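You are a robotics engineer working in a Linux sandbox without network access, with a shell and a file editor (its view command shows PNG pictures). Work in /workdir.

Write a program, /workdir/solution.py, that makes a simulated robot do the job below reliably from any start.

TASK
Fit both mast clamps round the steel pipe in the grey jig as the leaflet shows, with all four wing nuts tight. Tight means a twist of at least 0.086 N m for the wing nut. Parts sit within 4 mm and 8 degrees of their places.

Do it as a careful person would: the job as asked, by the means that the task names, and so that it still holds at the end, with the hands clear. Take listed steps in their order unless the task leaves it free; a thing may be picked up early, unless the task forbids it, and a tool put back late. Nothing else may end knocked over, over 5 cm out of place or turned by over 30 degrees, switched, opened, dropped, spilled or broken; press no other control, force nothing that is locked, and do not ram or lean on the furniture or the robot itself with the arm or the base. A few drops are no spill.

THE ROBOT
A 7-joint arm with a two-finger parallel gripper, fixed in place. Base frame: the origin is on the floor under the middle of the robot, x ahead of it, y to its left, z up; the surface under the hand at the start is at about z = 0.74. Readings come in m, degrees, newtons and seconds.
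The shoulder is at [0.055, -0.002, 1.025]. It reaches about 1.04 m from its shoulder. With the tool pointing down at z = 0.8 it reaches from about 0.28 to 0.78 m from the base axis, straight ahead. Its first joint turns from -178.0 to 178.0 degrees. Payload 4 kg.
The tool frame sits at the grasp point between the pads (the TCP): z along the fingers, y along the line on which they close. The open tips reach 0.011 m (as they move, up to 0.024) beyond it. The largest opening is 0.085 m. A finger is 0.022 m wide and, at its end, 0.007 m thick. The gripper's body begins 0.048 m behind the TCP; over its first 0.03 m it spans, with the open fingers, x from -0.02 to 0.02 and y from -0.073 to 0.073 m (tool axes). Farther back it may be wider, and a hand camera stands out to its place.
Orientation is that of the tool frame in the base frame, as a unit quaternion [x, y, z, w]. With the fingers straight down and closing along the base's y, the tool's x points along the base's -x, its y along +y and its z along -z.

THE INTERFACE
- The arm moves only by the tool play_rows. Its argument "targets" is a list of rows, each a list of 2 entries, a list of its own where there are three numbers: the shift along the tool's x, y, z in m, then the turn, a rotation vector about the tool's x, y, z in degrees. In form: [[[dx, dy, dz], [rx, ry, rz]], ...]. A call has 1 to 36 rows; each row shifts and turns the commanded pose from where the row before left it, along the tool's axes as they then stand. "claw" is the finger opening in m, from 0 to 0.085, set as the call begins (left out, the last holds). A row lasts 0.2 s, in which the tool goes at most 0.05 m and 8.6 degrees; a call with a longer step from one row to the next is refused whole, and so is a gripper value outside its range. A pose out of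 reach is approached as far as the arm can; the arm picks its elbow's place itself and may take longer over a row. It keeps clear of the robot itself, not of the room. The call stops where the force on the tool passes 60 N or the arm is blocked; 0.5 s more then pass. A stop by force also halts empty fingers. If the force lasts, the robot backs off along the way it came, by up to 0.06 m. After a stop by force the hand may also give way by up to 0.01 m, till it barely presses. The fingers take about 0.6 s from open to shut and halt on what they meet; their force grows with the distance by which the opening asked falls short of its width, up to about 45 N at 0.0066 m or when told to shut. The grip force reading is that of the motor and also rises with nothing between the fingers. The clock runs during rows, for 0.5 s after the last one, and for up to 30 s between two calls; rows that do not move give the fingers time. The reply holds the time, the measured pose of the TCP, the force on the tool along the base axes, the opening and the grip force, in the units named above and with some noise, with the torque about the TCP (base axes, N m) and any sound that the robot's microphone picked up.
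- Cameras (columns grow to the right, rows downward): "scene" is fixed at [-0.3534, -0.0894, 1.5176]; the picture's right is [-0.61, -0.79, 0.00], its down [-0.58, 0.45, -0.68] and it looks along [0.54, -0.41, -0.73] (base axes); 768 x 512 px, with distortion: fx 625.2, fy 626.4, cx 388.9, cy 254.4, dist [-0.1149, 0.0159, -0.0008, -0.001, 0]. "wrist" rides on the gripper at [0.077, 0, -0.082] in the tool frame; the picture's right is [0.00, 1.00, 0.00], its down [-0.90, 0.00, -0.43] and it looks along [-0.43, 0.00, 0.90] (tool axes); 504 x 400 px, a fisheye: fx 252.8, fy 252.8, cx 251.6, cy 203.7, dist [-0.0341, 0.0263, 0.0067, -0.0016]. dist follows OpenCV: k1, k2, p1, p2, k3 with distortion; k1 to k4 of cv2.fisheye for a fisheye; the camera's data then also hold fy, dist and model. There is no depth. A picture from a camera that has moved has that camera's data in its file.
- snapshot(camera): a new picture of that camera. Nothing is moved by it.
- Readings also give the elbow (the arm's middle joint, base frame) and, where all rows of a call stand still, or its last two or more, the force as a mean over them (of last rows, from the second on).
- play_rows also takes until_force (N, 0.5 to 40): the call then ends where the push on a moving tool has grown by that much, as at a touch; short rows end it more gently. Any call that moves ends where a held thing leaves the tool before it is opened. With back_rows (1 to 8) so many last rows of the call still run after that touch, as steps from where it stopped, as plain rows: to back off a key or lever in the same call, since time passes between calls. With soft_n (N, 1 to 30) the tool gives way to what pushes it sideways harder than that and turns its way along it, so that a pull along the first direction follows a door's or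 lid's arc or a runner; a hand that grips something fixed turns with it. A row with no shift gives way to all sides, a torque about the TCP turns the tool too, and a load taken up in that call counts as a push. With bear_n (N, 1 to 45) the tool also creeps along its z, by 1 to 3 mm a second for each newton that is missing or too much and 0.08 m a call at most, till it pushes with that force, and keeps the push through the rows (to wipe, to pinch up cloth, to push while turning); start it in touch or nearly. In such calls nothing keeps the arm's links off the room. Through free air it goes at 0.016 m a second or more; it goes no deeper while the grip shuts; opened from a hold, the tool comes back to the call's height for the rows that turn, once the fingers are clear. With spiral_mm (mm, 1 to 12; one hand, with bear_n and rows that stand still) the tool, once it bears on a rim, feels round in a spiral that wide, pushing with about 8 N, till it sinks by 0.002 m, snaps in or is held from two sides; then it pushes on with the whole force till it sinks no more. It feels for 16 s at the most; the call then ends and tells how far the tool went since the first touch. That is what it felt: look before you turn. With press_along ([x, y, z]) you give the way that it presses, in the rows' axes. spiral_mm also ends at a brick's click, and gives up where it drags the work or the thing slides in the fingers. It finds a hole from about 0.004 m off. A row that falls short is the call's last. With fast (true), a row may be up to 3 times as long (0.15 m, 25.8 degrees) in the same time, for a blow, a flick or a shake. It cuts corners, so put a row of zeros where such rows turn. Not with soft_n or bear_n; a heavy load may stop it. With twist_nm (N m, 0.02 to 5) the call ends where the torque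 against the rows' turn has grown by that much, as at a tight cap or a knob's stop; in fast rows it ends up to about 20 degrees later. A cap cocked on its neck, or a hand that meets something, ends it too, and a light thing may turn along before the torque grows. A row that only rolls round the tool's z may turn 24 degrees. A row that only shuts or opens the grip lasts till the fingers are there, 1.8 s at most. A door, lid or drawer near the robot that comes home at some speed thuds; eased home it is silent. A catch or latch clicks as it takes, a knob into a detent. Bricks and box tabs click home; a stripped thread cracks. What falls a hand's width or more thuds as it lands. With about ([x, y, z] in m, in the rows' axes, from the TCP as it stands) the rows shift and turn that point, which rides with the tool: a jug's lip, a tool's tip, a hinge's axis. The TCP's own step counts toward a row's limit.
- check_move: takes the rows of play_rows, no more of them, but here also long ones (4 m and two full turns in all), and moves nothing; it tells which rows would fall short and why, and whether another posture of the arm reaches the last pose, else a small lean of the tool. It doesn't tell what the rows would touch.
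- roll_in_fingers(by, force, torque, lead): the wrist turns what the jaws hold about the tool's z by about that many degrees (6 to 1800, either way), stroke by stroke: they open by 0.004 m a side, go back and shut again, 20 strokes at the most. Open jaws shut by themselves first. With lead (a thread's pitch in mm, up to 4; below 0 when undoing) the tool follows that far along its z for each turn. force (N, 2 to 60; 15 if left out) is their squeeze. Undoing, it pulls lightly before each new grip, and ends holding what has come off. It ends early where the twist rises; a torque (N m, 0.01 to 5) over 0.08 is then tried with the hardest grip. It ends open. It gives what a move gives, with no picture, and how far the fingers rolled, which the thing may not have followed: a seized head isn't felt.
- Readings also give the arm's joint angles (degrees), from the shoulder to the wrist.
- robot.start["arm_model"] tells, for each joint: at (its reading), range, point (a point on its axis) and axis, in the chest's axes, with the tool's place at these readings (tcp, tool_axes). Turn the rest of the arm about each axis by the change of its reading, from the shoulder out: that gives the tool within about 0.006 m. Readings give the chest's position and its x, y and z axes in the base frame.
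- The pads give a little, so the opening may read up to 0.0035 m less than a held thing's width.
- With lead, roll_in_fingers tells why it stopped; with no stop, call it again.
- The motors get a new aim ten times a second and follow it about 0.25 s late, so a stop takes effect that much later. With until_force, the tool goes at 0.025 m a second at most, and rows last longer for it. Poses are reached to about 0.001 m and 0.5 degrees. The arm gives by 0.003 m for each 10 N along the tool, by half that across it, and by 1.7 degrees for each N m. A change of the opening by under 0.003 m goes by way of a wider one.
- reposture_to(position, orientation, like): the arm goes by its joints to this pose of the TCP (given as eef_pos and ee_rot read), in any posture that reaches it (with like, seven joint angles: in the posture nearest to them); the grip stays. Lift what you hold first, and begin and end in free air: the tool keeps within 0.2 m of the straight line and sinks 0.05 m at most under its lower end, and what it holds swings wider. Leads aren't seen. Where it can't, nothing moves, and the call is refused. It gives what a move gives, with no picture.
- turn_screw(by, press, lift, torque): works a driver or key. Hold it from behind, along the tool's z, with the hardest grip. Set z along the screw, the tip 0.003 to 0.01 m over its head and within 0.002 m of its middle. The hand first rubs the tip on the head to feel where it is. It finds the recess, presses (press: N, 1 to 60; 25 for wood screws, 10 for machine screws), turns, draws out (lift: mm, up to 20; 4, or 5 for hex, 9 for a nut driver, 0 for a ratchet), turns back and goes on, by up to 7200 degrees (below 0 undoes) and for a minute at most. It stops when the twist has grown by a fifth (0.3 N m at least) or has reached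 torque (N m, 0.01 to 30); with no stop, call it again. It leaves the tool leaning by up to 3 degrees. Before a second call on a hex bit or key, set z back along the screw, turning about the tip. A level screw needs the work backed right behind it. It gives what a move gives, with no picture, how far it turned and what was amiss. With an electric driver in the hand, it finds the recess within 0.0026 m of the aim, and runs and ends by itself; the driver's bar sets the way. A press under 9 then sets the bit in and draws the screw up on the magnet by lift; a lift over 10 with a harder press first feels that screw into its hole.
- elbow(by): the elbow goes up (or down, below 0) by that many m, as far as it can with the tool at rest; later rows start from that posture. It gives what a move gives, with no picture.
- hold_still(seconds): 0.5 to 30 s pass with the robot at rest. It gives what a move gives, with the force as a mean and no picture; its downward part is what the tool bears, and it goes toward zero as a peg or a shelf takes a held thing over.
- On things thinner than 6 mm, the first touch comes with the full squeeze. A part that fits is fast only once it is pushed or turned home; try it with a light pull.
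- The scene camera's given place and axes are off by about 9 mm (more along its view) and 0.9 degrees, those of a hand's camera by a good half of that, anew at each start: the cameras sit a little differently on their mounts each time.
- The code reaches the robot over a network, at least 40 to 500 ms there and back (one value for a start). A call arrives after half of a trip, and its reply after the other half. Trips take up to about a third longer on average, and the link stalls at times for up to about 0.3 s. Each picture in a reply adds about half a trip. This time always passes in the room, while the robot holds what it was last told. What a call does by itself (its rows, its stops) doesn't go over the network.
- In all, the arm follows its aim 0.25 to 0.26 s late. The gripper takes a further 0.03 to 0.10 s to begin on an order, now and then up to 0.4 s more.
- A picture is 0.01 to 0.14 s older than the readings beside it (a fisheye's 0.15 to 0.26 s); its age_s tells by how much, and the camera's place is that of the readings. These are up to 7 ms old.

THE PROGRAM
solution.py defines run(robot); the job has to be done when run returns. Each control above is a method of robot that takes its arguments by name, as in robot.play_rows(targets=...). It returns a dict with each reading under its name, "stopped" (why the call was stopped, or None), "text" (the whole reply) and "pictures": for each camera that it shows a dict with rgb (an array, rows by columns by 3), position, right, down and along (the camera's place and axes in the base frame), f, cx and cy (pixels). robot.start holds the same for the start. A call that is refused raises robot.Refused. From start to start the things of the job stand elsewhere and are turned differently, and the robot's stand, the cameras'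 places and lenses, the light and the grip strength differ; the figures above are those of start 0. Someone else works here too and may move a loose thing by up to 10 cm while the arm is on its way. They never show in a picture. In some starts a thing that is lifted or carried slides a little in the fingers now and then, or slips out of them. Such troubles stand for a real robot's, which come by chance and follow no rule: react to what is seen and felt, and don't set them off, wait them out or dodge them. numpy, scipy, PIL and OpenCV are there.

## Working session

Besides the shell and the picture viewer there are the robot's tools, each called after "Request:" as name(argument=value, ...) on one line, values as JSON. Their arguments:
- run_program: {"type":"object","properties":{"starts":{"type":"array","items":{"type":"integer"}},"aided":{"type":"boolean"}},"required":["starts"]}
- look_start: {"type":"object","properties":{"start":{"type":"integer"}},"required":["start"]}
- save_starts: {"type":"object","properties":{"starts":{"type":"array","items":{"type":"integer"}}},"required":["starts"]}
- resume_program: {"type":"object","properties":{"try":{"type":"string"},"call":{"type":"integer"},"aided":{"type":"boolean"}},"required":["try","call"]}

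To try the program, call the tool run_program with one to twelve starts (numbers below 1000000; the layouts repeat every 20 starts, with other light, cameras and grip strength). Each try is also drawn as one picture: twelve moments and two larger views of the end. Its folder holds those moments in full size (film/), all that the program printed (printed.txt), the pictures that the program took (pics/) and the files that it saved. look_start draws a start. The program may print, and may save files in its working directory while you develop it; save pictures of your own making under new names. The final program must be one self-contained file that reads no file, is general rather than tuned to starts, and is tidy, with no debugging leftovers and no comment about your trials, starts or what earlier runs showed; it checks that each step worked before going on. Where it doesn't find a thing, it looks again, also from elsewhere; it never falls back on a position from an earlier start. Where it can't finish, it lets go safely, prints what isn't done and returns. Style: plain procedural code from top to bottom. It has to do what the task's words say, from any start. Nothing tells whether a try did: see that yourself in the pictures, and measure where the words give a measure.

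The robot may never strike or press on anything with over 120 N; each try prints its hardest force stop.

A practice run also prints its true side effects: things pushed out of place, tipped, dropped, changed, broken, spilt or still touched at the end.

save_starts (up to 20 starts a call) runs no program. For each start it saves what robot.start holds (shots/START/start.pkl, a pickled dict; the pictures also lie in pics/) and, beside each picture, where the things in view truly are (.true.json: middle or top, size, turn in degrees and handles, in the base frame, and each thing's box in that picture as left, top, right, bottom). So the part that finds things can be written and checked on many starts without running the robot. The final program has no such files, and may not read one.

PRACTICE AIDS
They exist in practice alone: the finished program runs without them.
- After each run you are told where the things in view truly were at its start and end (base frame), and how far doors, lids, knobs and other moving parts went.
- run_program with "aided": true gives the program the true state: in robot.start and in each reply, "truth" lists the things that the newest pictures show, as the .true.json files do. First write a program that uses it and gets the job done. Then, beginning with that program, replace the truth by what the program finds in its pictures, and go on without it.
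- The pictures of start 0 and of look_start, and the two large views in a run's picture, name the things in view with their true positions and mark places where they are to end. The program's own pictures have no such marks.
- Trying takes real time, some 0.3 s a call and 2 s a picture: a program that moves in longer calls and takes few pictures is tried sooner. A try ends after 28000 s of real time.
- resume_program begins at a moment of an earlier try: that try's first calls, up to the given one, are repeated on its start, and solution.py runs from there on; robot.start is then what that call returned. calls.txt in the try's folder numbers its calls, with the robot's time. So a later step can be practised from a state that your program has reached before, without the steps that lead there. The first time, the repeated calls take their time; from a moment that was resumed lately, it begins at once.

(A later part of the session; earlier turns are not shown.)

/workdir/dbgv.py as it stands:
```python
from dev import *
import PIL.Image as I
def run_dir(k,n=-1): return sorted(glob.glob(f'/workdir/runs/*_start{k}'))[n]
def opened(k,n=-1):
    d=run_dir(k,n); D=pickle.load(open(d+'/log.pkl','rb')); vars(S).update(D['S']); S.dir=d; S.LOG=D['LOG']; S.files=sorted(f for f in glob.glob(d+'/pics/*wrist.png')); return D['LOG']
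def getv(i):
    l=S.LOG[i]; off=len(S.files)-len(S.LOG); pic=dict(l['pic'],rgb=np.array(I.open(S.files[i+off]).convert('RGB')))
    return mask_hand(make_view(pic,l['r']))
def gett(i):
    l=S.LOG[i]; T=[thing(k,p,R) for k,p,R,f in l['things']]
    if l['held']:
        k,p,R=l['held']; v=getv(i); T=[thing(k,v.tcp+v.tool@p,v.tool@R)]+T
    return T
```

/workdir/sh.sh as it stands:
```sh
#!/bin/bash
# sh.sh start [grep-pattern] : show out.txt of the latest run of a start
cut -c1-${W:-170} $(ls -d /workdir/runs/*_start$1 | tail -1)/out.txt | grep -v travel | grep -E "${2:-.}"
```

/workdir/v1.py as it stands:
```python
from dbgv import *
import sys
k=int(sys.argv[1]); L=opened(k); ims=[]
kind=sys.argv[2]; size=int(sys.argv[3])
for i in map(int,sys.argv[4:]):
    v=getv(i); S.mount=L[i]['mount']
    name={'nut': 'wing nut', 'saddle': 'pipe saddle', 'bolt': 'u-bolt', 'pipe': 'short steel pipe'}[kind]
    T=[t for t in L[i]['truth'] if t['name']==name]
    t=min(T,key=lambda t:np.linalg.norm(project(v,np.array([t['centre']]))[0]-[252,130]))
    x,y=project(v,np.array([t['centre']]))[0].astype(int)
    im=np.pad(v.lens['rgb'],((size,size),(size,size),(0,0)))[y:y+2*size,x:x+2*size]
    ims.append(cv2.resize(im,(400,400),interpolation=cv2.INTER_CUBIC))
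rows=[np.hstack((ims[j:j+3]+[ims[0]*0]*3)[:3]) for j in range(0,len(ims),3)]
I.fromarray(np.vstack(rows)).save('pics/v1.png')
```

```bash
cd /workdir && for s in 64 63; do grep -B9 -m1 'SETBACK a move' runs/025_start$s/rows.txt | sed -E 's/e \[.*\] F/F/; s/q \[.*\] \[[^]]*\]//' | cut -c1-150; done; W=150 ./sh.sh 63 | sed -n '/p20 SETB/,$p' | head -9; python v1.py 63 nut 50 19 20 24 25 28 33
```

```text
    336.2 rows 2 {} [0.5212, 0.2993, 0.7631] F [0.5, 0.2, -1.4] [-0.01, 0.0, 0.0] op 0.0503  
    338.4 rows 3 {'claw': 0.027999999999999997} [0.5214, 0.2993, 0.7632] F [0.2, 0.0, -0.4] [-0.01, 0.0, -0.01] op 0.0368  mean force: [0.13, 0.0, -0.
    340.2 rows 5 {} [0.5208, 0.2992, 0.7988] F [-0.4, 0.6, 0.3] [-0.01, 0.0, 0.01] op 0.0368  
    341.2 rows 1 {} [0.5207, 0.2991, 0.7982] F [0.5, -0.3, -0.6] [0.0, 0.0, 0.0] op 0.0368  mean force: [0.0, 0.19, -0.25]
hold nut 0.0368 0.61 0.63 [-0.  -0.1  0.8] [ 0.  -0.1 -0. ] vs [-0.  -0.4  0.2] tilt 90
travel 18 0.03 0.019 top 0.83
    346.5 rows 19 {} [0.5126, 0.3853, 0.8045] F [0.5, 0.7, 0.0] [0.0, -0.02, 0.03] op 0.0368  
    347.7 rows 2 {} [0.512, 0.3848, 0.7938] F [0.4, 0.1, -0.2] [0.0, 0.01, -0.04] op 0.0368  
    351.0 rows 11 {'until_force': 3} [0.5114, 0.3848, 0.7615] F [0.1, 0.4, 0.3] [-0.02, -0.04, -0.01] op 0.0253  stopped in row 11: the held thing lef
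SETBACK a move was stopped: stopped in row 11: the held thing left the tool; the commanded pose is now the measured one
    167.3 rows 8 {'until_force': 4} [0.6678, -0.0128, 0.7649] F [0.0, 0.8, -0.8] [-0.01, -0.01, 0.01] op 0.0499  
    168.2 rows 2 {} [0.6677, -0.0129, 0.764] F [-0.1, 0.5, 0.3] [0.0, -0.04, 0.03] op 0.0499  
    169.2 rows 2 {} [0.6685, -0.0112, 0.7632] F [0.7, -0.4, 1.3] [-0.01, 0.02, 0.01] op 0.0499  
    171.1 rows 3 {'claw': 0.027999999999999997} [0.6685, -0.0112, 0.7633] F [1.1, 0.2, 0.0] [0.0, -0.01, 0.01] op 0.0371  mean force: [-0.04, 0.1, 0.2
    172.7 rows 5 {} [0.6679, -0.0115, 0.799] F [-0.1, 0.2, 0.1] [0.0, 0.01, -0.02] op 0.0371  
    173.4 rows 1 {} [0.668, -0.0115, 0.7988] F [-1.0, 0.1, -0.6] [0.06, -0.04, 0.01] op 0.0371  mean force: [0.15, 0.17, 0.17]
hold nut 0.0371 0.59 0.61 [ 0.   0.  -0.8] [ 0.  -0.4 -0. ] vs [ 0.6 -0.2  0.8] tilt 90
travel 15 0.03 0.019 top 0.831
    176.0 rows 16 {} [0.5917, -0.2227, 0.8308] F [-2.3, -1.1, -0.6] [0.17, -0.1, -0.03] op 0.0254  stopped in row 9: the held thing left the tool; the
SETBACK a move was stopped: stopped in row 9: the held thing left the tool; the commanded pose is now the measured one
176 p20 SETBACK a move was stopped: stopped in row 9: the held thing left the tool; the commanded pose is now the measured one
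188 p22 located nut [ 0.5747 -0.1673  0.7524] [-0.2   0.98  0.05] 0.61 [0.78 0.77] vs [0.6 0.2 1.9] tilt 90
196 p24 located nut [ 0.575  -0.1677  0.7525] [-0.28  0.96  0.04] 0.75 [0.8  0.84] vs [ 0.8 -0.1  1.9] tilt 90
196 p24 chosen nut 0.018 21.3 False tilt 32 lie [0. 1. 0.]
196 p24 perch [0.017 0.016 0.015 0.017 0.016 0.015 0.016 0.015 0.014 0.016 0.015 0.014]
235 p25 before grip nut 0.69 0.55 vs [0.6 0.5 0. ] tilt 90
242 p25 SETBACK the fingers missed the nut
248 p25 perch [0.017 0.016 0.015 0.017 0.016 0.015 0.016 0.015 0.014 0.016 0.015 0.014]
262 p27 located nut [ 0.5763 -0.1643  0.7531] [-0.17  0.99  0.03] 0.75 [0.78 0.87] vs [0.2 0.2 2.4] tilt 90
```

View /workdir/pics/v1.png

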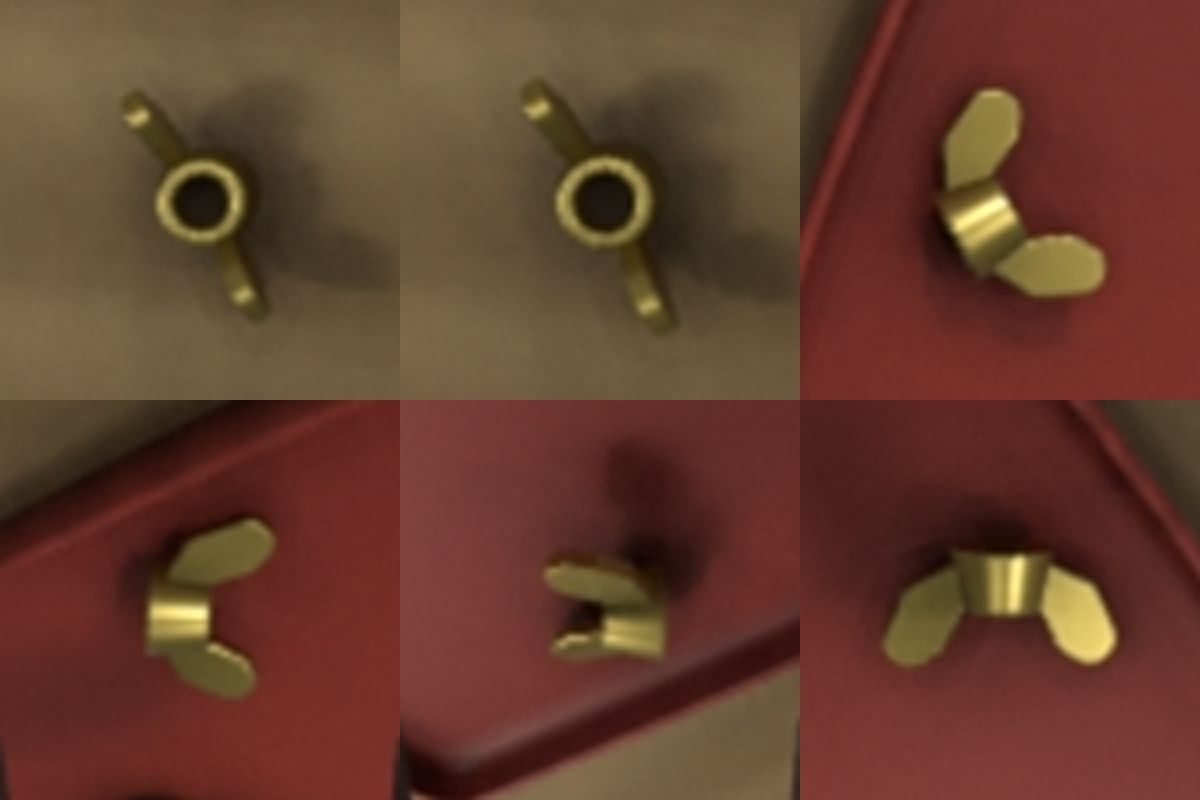

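```bash
cd /workdir; ls; wc -l src/*.py
```

```text
brief.sh
build.py
cal0.npy
cal0.py
dbgv.py
dev.py
ds.py
ed.py
exp1.py
exp2.py
exp3.py
exp4.py
exp5.py
exp6.py
exp7.py
exp8.py
geo.py
geo2.py
lay.py
lay2.py
lib0.py
mont.py
mounts.pkl
o1.txt
o2.txt
par.sh
pics
runs
sh.sh
shots
show.py
solution.py
src
src_022
start0
t1.py
t10.py
t11.py
t11b.py
t12.py
t13.py
t14.py
t15.py
t16.py
t17.py
t18.py
t19.py
t2.py
t20.py
t21.py
t22.py
t23.py
t24.py
t25.py
t26.py
t3.py
t4.py
t5.py
t6.py
t7.py
t8.py
t9.py
v1.py
vis0.py
  264 src/a_motion.py
  195 src/b_shapes.py
  177 src/c_vision.py
   45 src/collect.py
  230 src/d_find.py
   32 src/dbg.py
  271 src/e_plan.py
  195 src/f_look.py
  144 src/g_hand.py
  341 src/h_job.py
   35 src/test_fall.py
 1929 total
```

```bash
cd /workdir; cat src/a_motion.py src/b_shapes.py
```

```text
"""Fits two mast clamps round a steel pipe in a jig: U-bolts, pipe, saddles, wing nuts."""
from itertools import product
from types import SimpleNamespace

import cv2
import numpy as np
from scipy import ndimage
from scipy.spatial import KDTree
from scipy.spatial.transform import Rotation

X, Y, UP = np.eye(3)

# What the program knows: the robot, its last reply, its commanded pose and the things found.
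S = SimpleNamespace()


class Setback(Exception):
    """A step did not work out; it may be tried again."""


# ---------------------------------------------------------------- geometry

def unit(v):
    return v / (np.linalg.norm(v, axis=-1, keepdims=True) + 1e-12)


def heading(degrees):
    return np.array([np.cos(np.radians(degrees)), np.sin(np.radians(degrees)), 0.0])


def bearing(v):
    return np.degrees(np.arctan2(v[1], v[0]))


def wrap(degrees, period=360):
    return (degrees + period / 2) % period - period / 2


def spin(vector):
    """The rotation matrix of a rotation vector in degrees."""
    return Rotation.from_rotvec(np.radians(vector)).as_matrix()


def turn_between(R0, R1):
    """The rotation vector in degrees, in the axes of R0, that leads to R1."""
    return np.degrees(Rotation.from_matrix(R0.T @ R1).as_rotvec())


def turn_onto(a, b):
    """The shortest rotation vector in degrees from one direction to another."""
    return unit(np.cross(a, b) + 1e-9 * X) * np.degrees(np.arccos(np.clip(a @ b, -1, 1)))


def pointing_down(yaw, lean=0.0, toward=0.0):
    """Tool axes with x heading to yaw, the back of the hand then leaning toward a heading."""
    R = np.column_stack([heading(yaw), heading(yaw - 90), -UP])
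    return spin(lean * heading(toward + 90)) @ R


# ---------------------------------------------------------------- the arm

def learn_arm(start):
    S.arm, S.chest = start["arm_model"], np.array(start["chest position"])
    point = np.array(S.arm["point"])
    S.shoulder = S.chest + [point[0][0], point[0][1], point[1][2]]
    S.upper_arm = np.linalg.norm(point[3] - point[1])
    S.forearm = np.linalg.norm(point[5] - point[3])
    S.hand_length = np.linalg.norm(S.arm["tcp"] - point[5])


def azimuth(p):
    return bearing(p - S.shoulder)


def radius(p):
    return np.linalg.norm((p - S.shoulder)[:2])


def forward(joints):
    """The pose of the tool at these joint angles."""
    p, R = np.array(S.arm["tcp"]), np.array(S.arm["tool_axes"]).T
    for point, axis, angle in list(zip(S.arm["point"], S.arm["axis"], joints - np.array(S.arm["at"])))[::-1]:
        turn = spin(angle * np.array(axis))
        p, R = point + turn @ (p - point), turn @ R
    return S.chest + p, R


def posture(p, R):
    """The joint angles that reach a pose with the elbow up. The last three are the wrist's swing, bend and twist."""
    wrist = p - S.hand_length * R[:, 2] - S.shoulder
    stretch, out = np.linalg.norm(wrist), heading(bearing(wrist))
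    rise = np.arcsin(wrist[2] / stretch)
    upper, lower = (np.arccos(min(1, max(-1, (stretch ** 2 + a ** 2 - b ** 2) / (2 * stretch * a))))
                    for a, b in ((S.upper_arm, S.forearm), (S.forearm, S.upper_arm)))
    x, y, z = (np.cos(rise - lower) * out + np.sin(rise - lower) * UP) @ R
    inward = (np.sin(rise - lower) * out - np.cos(rise - lower) * UP) @ R[:, 2]
    sideways = out[1] * R[0, 2] - out[0] * R[1, 2]
    sign = -1 if inward < -0.4 * np.hypot(x, y) else 1
    return np.degrees([np.arctan2(out[1], out[0]), np.pi / 2 - rise - upper, 0, upper + lower,
                       np.arctan2(sign * sideways, sign * inward), sign * np.arccos(z), np.arctan2(sign * y, sign * x)])


def twist_at(p, R):
    return posture(p, R)[6]


def reachable(p, R):
    *_, elbow, _, bend, twist = posture(p, R)
    return 15 < elbow < 141 and -75 < bend < 112 and abs(twist) < (168 if bend > 20 else 135) and radius(p) > 0.28


def well_bent(joints):
    """Whether the wrist is so far from straight that a move from or to here cannot flip it over."""
    return joints[5] > 18 and abs(joints[4]) < 80


def with_twist(p, R, twist):
    """The tool axes R rolled so that the last joint reads this twist."""
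    return R @ spin((twist_at(p, R) - twist) * UP)


def drawn_in(p, R):
    """The place p, moved along the arm's radius if that is needed to reach it."""
    out = heading(azimuth(p))
    for shift in sorted(np.arange(-0.3, 0.3, 0.005), key=abs):
        if reachable(p + shift * out, with_twist(p + shift * out, R, 0)):
            return p + shift * out
    return p


def measured():
    return np.array(S.reply["eef_pos"]), Rotation.from_quat(S.reply["ee_rot"]).as_matrix()


def joints_now():
    return np.array(S.reply["joint angles"])


def follow(poses, **options):
    """Leads the tool through these poses. Returns why it was stopped, or None."""
    for first in range(0, len(poses), 36):
        rows = []
        for p, R in poses[first:first + 36]:
            rows.append([(S.R.T @ (p - S.p)).tolist(), turn_between(S.R, R).tolist()])
            S.p, S.R = p, R
        S.reply = S.robot.play_rows(targets=rows, **options)
        note("rows", len(rows), options)
        p, R = measured()
        astray = np.linalg.norm(p - S.p) > 0.012 or np.linalg.norm(turn_between(R, S.R)) > 4
        stopped = S.reply["stopped"] or ("fell short" if astray or "out of reach" in S.reply["text"] else None)
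        if stopped:
            S.p, S.R = p, R
            return stopped
    return None


def must(stopped, unless=None):
    if stopped and not (unless and unless in stopped):
        raise Setback("a move was stopped: " + stopped)


def eased(count):
    """Fractions of a way, in about count even steps with a gentler first and last one."""
    steps = np.ones(max(1, int(np.ceil(count))))
    if len(steps) > 1:
        steps = np.r_[0.4, steps, 0.4]
    return np.cumsum(steps) / steps.sum()


def line(p0, R0, p1, R1, step=0.04):
    turn = turn_between(R0, R1)
    count = max(np.linalg.norm(p1 - p0) / step, np.linalg.norm(turn) / 8)
    return [(p0 + t * (p1 - p0), R0 @ spin(t * turn)) for t in eased(count)]


def unrolled(p, z):
    """Tool axes along z with x pointing away from the robot."""
    x = unit(np.cross(z, heading(azimuth(p) + 90)))
    return np.column_stack([x, np.cross(z, x), z])


def arc(p0, R0, p1, R1):
    """Poses round the robot from one pose to another that keep the last joint in its range."""
    def winding(p, R):
        twist = twist_at(p, R)
        return twist + wrap(-turn_between(unrolled(p, R[:, 2]), R)[2] - twist)

    roll0, roll1 = winding(p0, R0), winding(p1, R1)
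    if R0 is S.R:
        joints = joints_now()
        roll0 += 360 * round((joints[6] + joints[4] * np.cos(np.radians(joints[5])) - roll0) / 360)
    swing = wrap(azimuth(p1) - azimuth(p0))

    def pose(t):
        p = S.shoulder + (radius(p0) + t * (radius(p1) - radius(p0))) * heading(azimuth(p0) + t * swing)
        p[2] = p0[2] + t * (p1[2] - p0[2])
        z = spin(t * swing * UP) @ unit((1 - t) * R0[:, 2] + t * spin(-swing * UP) @ R1[:, 2])
        return p, unrolled(p, z) @ spin(-(roll0 + t * (roll1 - roll0)) * UP)

    fine = [pose(t) for t in np.linspace(0, 1, 21)]
    cost = np.cumsum([0] + [max(np.linalg.norm(b[0] - a[0]) / 0.042, np.linalg.norm(turn_between(a[1], b[1])) / 7.6) + 1e-9
                            for a, b in zip(fine, fine[1:])])
    return [pose(np.interp(t * cost[-1], cost, np.linspace(0, 1, 21))) for t in eased(cost[-1])]


def move(p, R=None, step=0.04, **options):
    """Goes in a straight line."""
    return follow(line(S.p, S.R, p, S.R if R is None else R, step), **options)


def rest(rows=2, **options):
    return follow([(S.p, S.R)] * rows, **options)


def settle(p, R, within=0.0008):
    """Goes to a pose close by and takes out what the readings show to be missing."""
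    must(follow(line(S.p, S.R, p, R) + [(p, R)]))
    for gain in (0.7, 0.5, 0.4):
        at, axes = measured()
        if np.linalg.norm((p - at) * [1, 1, 0.7]) < within and np.linalg.norm(turn_between(axes, R)) < 0.7:
            return
        pose = (S.p + gain * (p - at), S.R @ spin(gain * turn_between(axes, R)))
        must(follow(line(S.p, S.R, *pose) + [pose]))


def roll(degrees, feed=0.0, about=np.zeros(3), before=0, step=22.5, **options):
    """Rolls the tool round its z, through the point about, feeding it along z."""
    count = max(1, int(np.ceil(abs(degrees) / step)))
    poses = []
    for t in np.arange(1, count + 1) / count:
        R = S.R @ spin(t * degrees * UP)
        poses.append((S.p + S.R @ (about + t * feed * UP) - R @ about, R))
    return follow([(S.p, S.R)] * before + poses, **options)


def mean_force():
    """The force on the tool at rest."""
    must(rest(3))
    text = S.reply["text"]
    if "mean force: [" not in text:
        return np.array(S.reply["ft_force"])
    return np.array(text.split("mean force: [")[1].split("]")[0].split(","), float)


def reposture(joints):
    """Goes to a posture by the joints, in pieces that keep the tool near a straight line."""
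    pieces = int(np.abs(joints - joints_now()).max() / 55) + 1
    for like in np.linspace(joints_now(), joints, pieces + 1)[1:]:
        p, R = forward(like)
        S.reply = S.robot.reposture_to(position=p.tolist(), orientation=Rotation.from_matrix(R).as_quat().tolist(),
                                       like=like.tolist())
        S.p, S.R = measured()
        note("reposture", like.round())
        must(S.reply["stopped"])


def raise_elbow():
    """Undoes the drift of the elbow. With the upper arm near upright, that takes a move by the joints."""
    _, shoulder, swivel = joints_now()[:3]
    if abs(swivel) > 20 and shoulder > 12:
        S.reply = S.robot.elbow(by=0.3)
        note("elbow")
    elif abs(swivel) > 35 and S.p[2] > S.table + 0.15 and reachable(S.p, S.R):
        reposture(posture(S.p, S.R))


# ---------------------------------------------------------------- shapes
# A thing has a kind, a place p and axes R. Its shape is a table of edge samples for finding it
# in pictures: point, tangent, the normals of the two faces that meet there, and a rod's radius.

PLATE_TOP, POST_TOP, POST_X = 0.011, 0.066, 0.052
LEG_Y, ROD, BOLT_LENGTH, BOLT_TIPS = 0.0285, 0.0039, 0.0763, 0.0877
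PIPE_RADIUS, PIPE_AXIS = 0.024, 0.044
SADDLE_HEIGHT, SADDLE_TOP, HOLE = 0.024, 0.079, 0.0045
HUB_TOP = 0.0095
TRAY_FLOOR, TRAY_RIM, RAIL_TOP = 0.004, 0.013, 0.014
TRAY_HALF = {"tray": (0.1055, 0.1), "pipe tray": (0.1078, 0.102)}
LEAFLET_FOOT, LEAFLET_RIDGE = np.array([0, -0.093, 0.0]), np.array([0, 0.05, 0.265])


def samples(points, tangents, face_a, face_b, rod=0.0):
    points = np.asarray(points, float)
    columns = [np.broadcast_to(np.asarray(v, float), points.shape) for v in (points, unit(tangents), face_a, face_b)]
    return np.hstack(columns + [np.full((len(points), 1), rod)])


def edge(a, b, face_a, face_b, spacing, rod=0.0):
    a, b = np.array(a, float), np.array(b, float)
    count = max(1, round(np.linalg.norm(b - a) / spacing))
    return samples(a + ((np.arange(count) + 0.5) / count)[:, None] * (b - a), b - a, face_a, face_b, rod)


def circle(centre, size, count, u=X, v=Y, hole=False):
    """The rim of a disc whose face looks along u x v, or that of a hole."""
    angle = 2 * np.pi * (np.arange(count)[:, None] + 0.5) / count
    out, face = np.cos(angle) * u + np.sin(angle) * v, np.cross(u, v)
    return samples(centre + size * out, np.cross(face, out), face, -face if hole else out)


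def rod_sides(a, b, size, spacing):
    return np.vstack([edge(a, b, 0, 0, spacing, side * size) for side in (1, -1)])


def rectangle(centre, half_x, half_y, spacing, face=UP, cut=0.0):
    """The rim of a block's upper or lower face, without the last bit at the corners."""
    sides = ((X, half_x, Y, half_y), (-X, half_x, Y, half_y), (Y, half_y, X, half_x), (-Y, half_y, X, half_x))
    return np.vstack([edge(centre + out * far - along * (half - cut), centre + out * far + along * (half - cut),
                           face, out, spacing) for out, far, along, half in sides])


def jig_edges():
    """Origin on the table under its middle, x along the pipe."""
    return np.vstack([rectangle(PLATE_TOP * UP, 0.11, 0.055, 0.006, cut=0.002),
                      rectangle(0 * UP, 0.11, 0.055, 0.012, -UP, cut=0.002)])


def tray_edges(half_x, half_y):
    """Origin on the table under its middle. Its outline is the rim on the far sides and the foot on the near ones."""
    rim = rectangle(0.011 * UP, half_x + 0.0005, half_y + 0.0005, 0.006, cut=0.012)
    foot = rectangle(0.003 * UP, half_x - 0.001, half_y - 0.001, 0.006, cut=0.012)
    rim[:, 6:9] = rim[:, 9:12] = 0.3 * UP - rim[:, 9:12]
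    foot[:, 6:9] = foot[:, 9:12] = foot[:, 9:12] - 0.3 * UP
    return np.vstack([rim, foot])


def leaflet_edges():
    """Origin on the table under its middle, y away from the robot."""
    corners = LEAFLET_FOOT + np.array([[-0.21], [0.21]]) * X
    rise = LEAFLET_RIDGE - LEAFLET_FOOT
    return np.vstack([edge(*corners, UP, -Y, 0.01)] + [edge(c, c + 0.8 * rise, UP, -Y, 0.01) for c in corners])


def bolt_line(count):
    """Points on the centre line of a U-bolt's bend, with their tangents."""
    angle = np.pi * (np.arange(count)[:, None] + 0.5) / count
    out = np.cos(angle) * Y - np.sin(angle) * UP
    return (LEG_Y + ROD - BOLT_LENGTH) * UP + LEG_Y * out, np.cross(X, out)


def bolt_edges():
    """Origin between its tips, y across the legs, z out of the tips."""
    parts = [samples(*bolt_line(22), 0, 0, side * ROD) for side in (1, -1)]
    for tip in (LEG_Y * Y, -LEG_Y * Y):
        parts += [rod_sides(tip, tip + (LEG_Y + ROD - BOLT_LENGTH) * UP, ROD, 0.004), circle(tip, 0.0036, 12)]
    return np.vstack(parts)


def pipe_ends():
    return np.vstack([circle(0.09 * X, PIPE_RADIUS, 36, Y, UP), circle(-0.09 * X, PIPE_RADIUS, 36, UP, Y)])


def pipe_edges():
    """Origin in its middle, x along it."""
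    return np.vstack([rod_sides(-0.09 * X, 0.09 * X, PIPE_RADIUS, 0.006), pipe_ends()])


def saddle_edges():
    """Origin in the middle of its top, x along it."""
    parts = []
    wall = np.array([[-41, -2], [-41, -16], [-31, -24], [-20, -24], [-12, -15], [0, -12],
                     [12, -15], [20, -24], [31, -24], [41, -16], [41, -2]]) / 1000
    for side in (1, -1):
        parts += [edge([-0.04, side * 0.014, -0.0005], [0.04, side * 0.014, -0.0005], UP, side * Y, 0.003),
                  edge([side * 0.041, -0.012, 0], [side * 0.041, 0.012, 0], UP, -UP, 0.002),
                  circle(side * LEG_Y * X, HOLE, 16, hole=True)]
        corners = np.insert(wall, 1, side * 0.014, axis=1)
        parts += [edge(a, b, side * Y - 0.2 * UP, side * Y - 0.2 * UP, 0.004) for a, b in zip(corners, corners[1:])]
    return np.vstack(parts)


def nut_edges():
    """Origin in the middle of its foot, x along the wings."""
    foot = circle(0 * UP, 0.008, 20, Y, X)
    foot[:, 11] = 0.15
    parts = [circle(HUB_TOP * UP, 0.004, 20, hole=True), circle(HUB_TOP * UP, 0.0064, 20), foot]
    lobe = np.array([[7.5, 10.5], [11, 16.5], [14, 18.7], [17, 17.8], [19, 14], [15.5, 6.5], [8.5, 3]]) / 1000
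    for end, side in product((1, -1), repeat=2):
        corners = np.insert(lobe * [end, 1], 1, side * 0.0015, axis=1)
        for a, b in zip(corners, corners[1:]):
            parts.append(edge(a, b, unit(np.cross(b - a, end * Y)), side * Y, 0.0022))
        parts.append(edge([end * 0.0188, 0, 0.015], [end * 0.0188, side * 0.0012, 0.015], UP, end * X, 0.001))
    return np.vstack(parts)


EDGES = {"jig": jig_edges(), "bolt": bolt_edges(), "pipe": pipe_edges(), "saddle": saddle_edges(), "nut": nut_edges(),
         "leaflet": leaflet_edges(),
         **{kind: tray_edges(*half) for kind, half in TRAY_HALF.items()}}


def block(low, high, spacing):
    """Points on the faces of a block."""
    axes = [np.linspace(a, b, int(np.ceil(abs(b - a) / spacing)) + 1) for a, b in zip(low, high)]
    points = np.array(list(product(*axes)))
    return points[((points == low) | (points == high)).any(1)]


def tube(middles, tangents, size, count):
    """Points round a centre line that lies in the plane of y and z."""
    angle = 2 * np.pi * np.arange(count)[:, None, None] / count
    return (middles + size * (np.cos(angle) * X + np.sin(angle) * np.cross(X, tangents))).reshape(-1, 3)


def solids():
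    """For each kind of thing, points on its surface."""
    posts = [block((x * POST_X - 0.0083, y * 0.026, PLATE_TOP), (x * POST_X + 0.0083, y * 0.0415, POST_TOP), 0.004)
             for x, y in product((1, -1), repeat=2)]
    legs = [y * LEG_Y * Y - depth * UP for y in (1, -1) for depth in np.linspace(0, 0.044, 13)]
    saddle = block((-0.041, -0.014, -SADDLE_HEIGHT), (0.041, 0.014, 0), 0.004)
    arch = np.interp(abs(saddle[:, 0]), [0, 0.012, 0.02, 0.031, 0.041], [-0.012, -0.015, -0.025, -0.025, -0.016])
    wings = block((-0.019, -0.0015, 0.003), (0.019, 0.0015, 0.019), 0.003)
    wings = wings[(abs(wings[:, 0]) > 0.006 + 0.6 * (wings[:, 2] - 0.01)) & (abs(wings[:, 0]) < 0.008 + wings[:, 2])]
    hub = [circle(z * UP, size, 16)[:, :3] for z, size in ((0, 0.008), (0.005, 0.0072), (HUB_TOP, 0.0064))]
    slope = np.linspace(LEAFLET_FOOT, LEAFLET_RIDGE, 30) + np.linspace(-0.21, 0.21, 43)[:, None, None] * X
    shapes = {"jig": [block((-0.11, -0.055, 0), (0.11, 0.055, PLATE_TOP), 0.006)] + posts,
              "bolt": [tube(*bolt_line(24), ROD, 8), tube(np.array(legs), UP, ROD, 8)],
              "pipe": [circle(x * X, PIPE_RADIUS, 30, Y, UP)[:, :3] for x in np.linspace(-0.09, 0.09, 37)],
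              "saddle": [saddle[saddle[:, 2] >= arch]], "nut": [wings] + hub, "leaflet": [slope.reshape(-1, 3)]}
    for kind, (x, y) in TRAY_HALF.items():
        shapes[kind] = [rectangle(z * UP, x - inset, y - inset, 0.003)[:, :3]
                        for z, inset in product((0.007, TRAY_RIM), (0, 0.003))]
        shapes[kind].append(block((-x, -y, TRAY_FLOOR), (x, y, TRAY_FLOOR), 0.008))
    shapes["pipe tray"] += [block((-0.095, y - 0.002, RAIL_TOP), (0.095, y + 0.002, RAIL_TOP), 0.004) for y in (0.0225, 0.0655)]
    return {kind: np.vstack(parts) for kind, parts in shapes.items()}


SOLID = solids()


def thing(kind, p, R):
    return SimpleNamespace(kind=kind, p=np.array(p, float), R=R, score=0.0, place=None, rank=0, snags=[])


def copy_of(item):
    return thing(item.kind, item.p, item.R)


def body(item):
    return item.p + SOLID[item.kind] @ item.R.T


def finger_tip(opening):
    """How far the finger tips reach beyond the TCP."""
    return 0.011 + np.sqrt(0.05715 ** 2 - (opening / 2 - 0.0052) ** 2) - 0.0433


def hand_boxes(opening):
    """The hand as boxes in the tool's axes, each as its lowest and highest corner. The fingers come first."""
    tip, y = finger_tip(opening), opening / 2
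    finger = np.array([[[-0.011, y, tip - 0.016], [0.011, y + 0.0075, tip]],
                       [[-0.011, y, tip - 0.030], [0.011, y + 0.016, tip - 0.016]],
                       [[-0.014, y, tip - 0.040], [0.014, y + 0.025, tip - 0.030]],
                       [[-0.020, y - 0.004, tip - 0.062], [0.020, y + 0.033, tip - 0.040]],
                       [[-0.020, 0.005, -0.100], [0.020, max(0.066, y + 0.032), tip - 0.062]]])
    other = np.sort(finger * [1, -1, 1], axis=1)
    body = [[[-0.038, -0.043, -0.160], [0.038, 0.043, -0.064]],
            [[0.030, -0.020, -0.112], [0.098, 0.020, -0.066]],
            [[-0.065, -0.048, -0.200], [0.085, 0.048, -0.105]],
            [[-0.050, -0.050, -0.360], [0.050, 0.050, -0.200]]]
    return np.concatenate([np.stack([finger, other], axis=1).reshape(-1, 2, 3), body])
```

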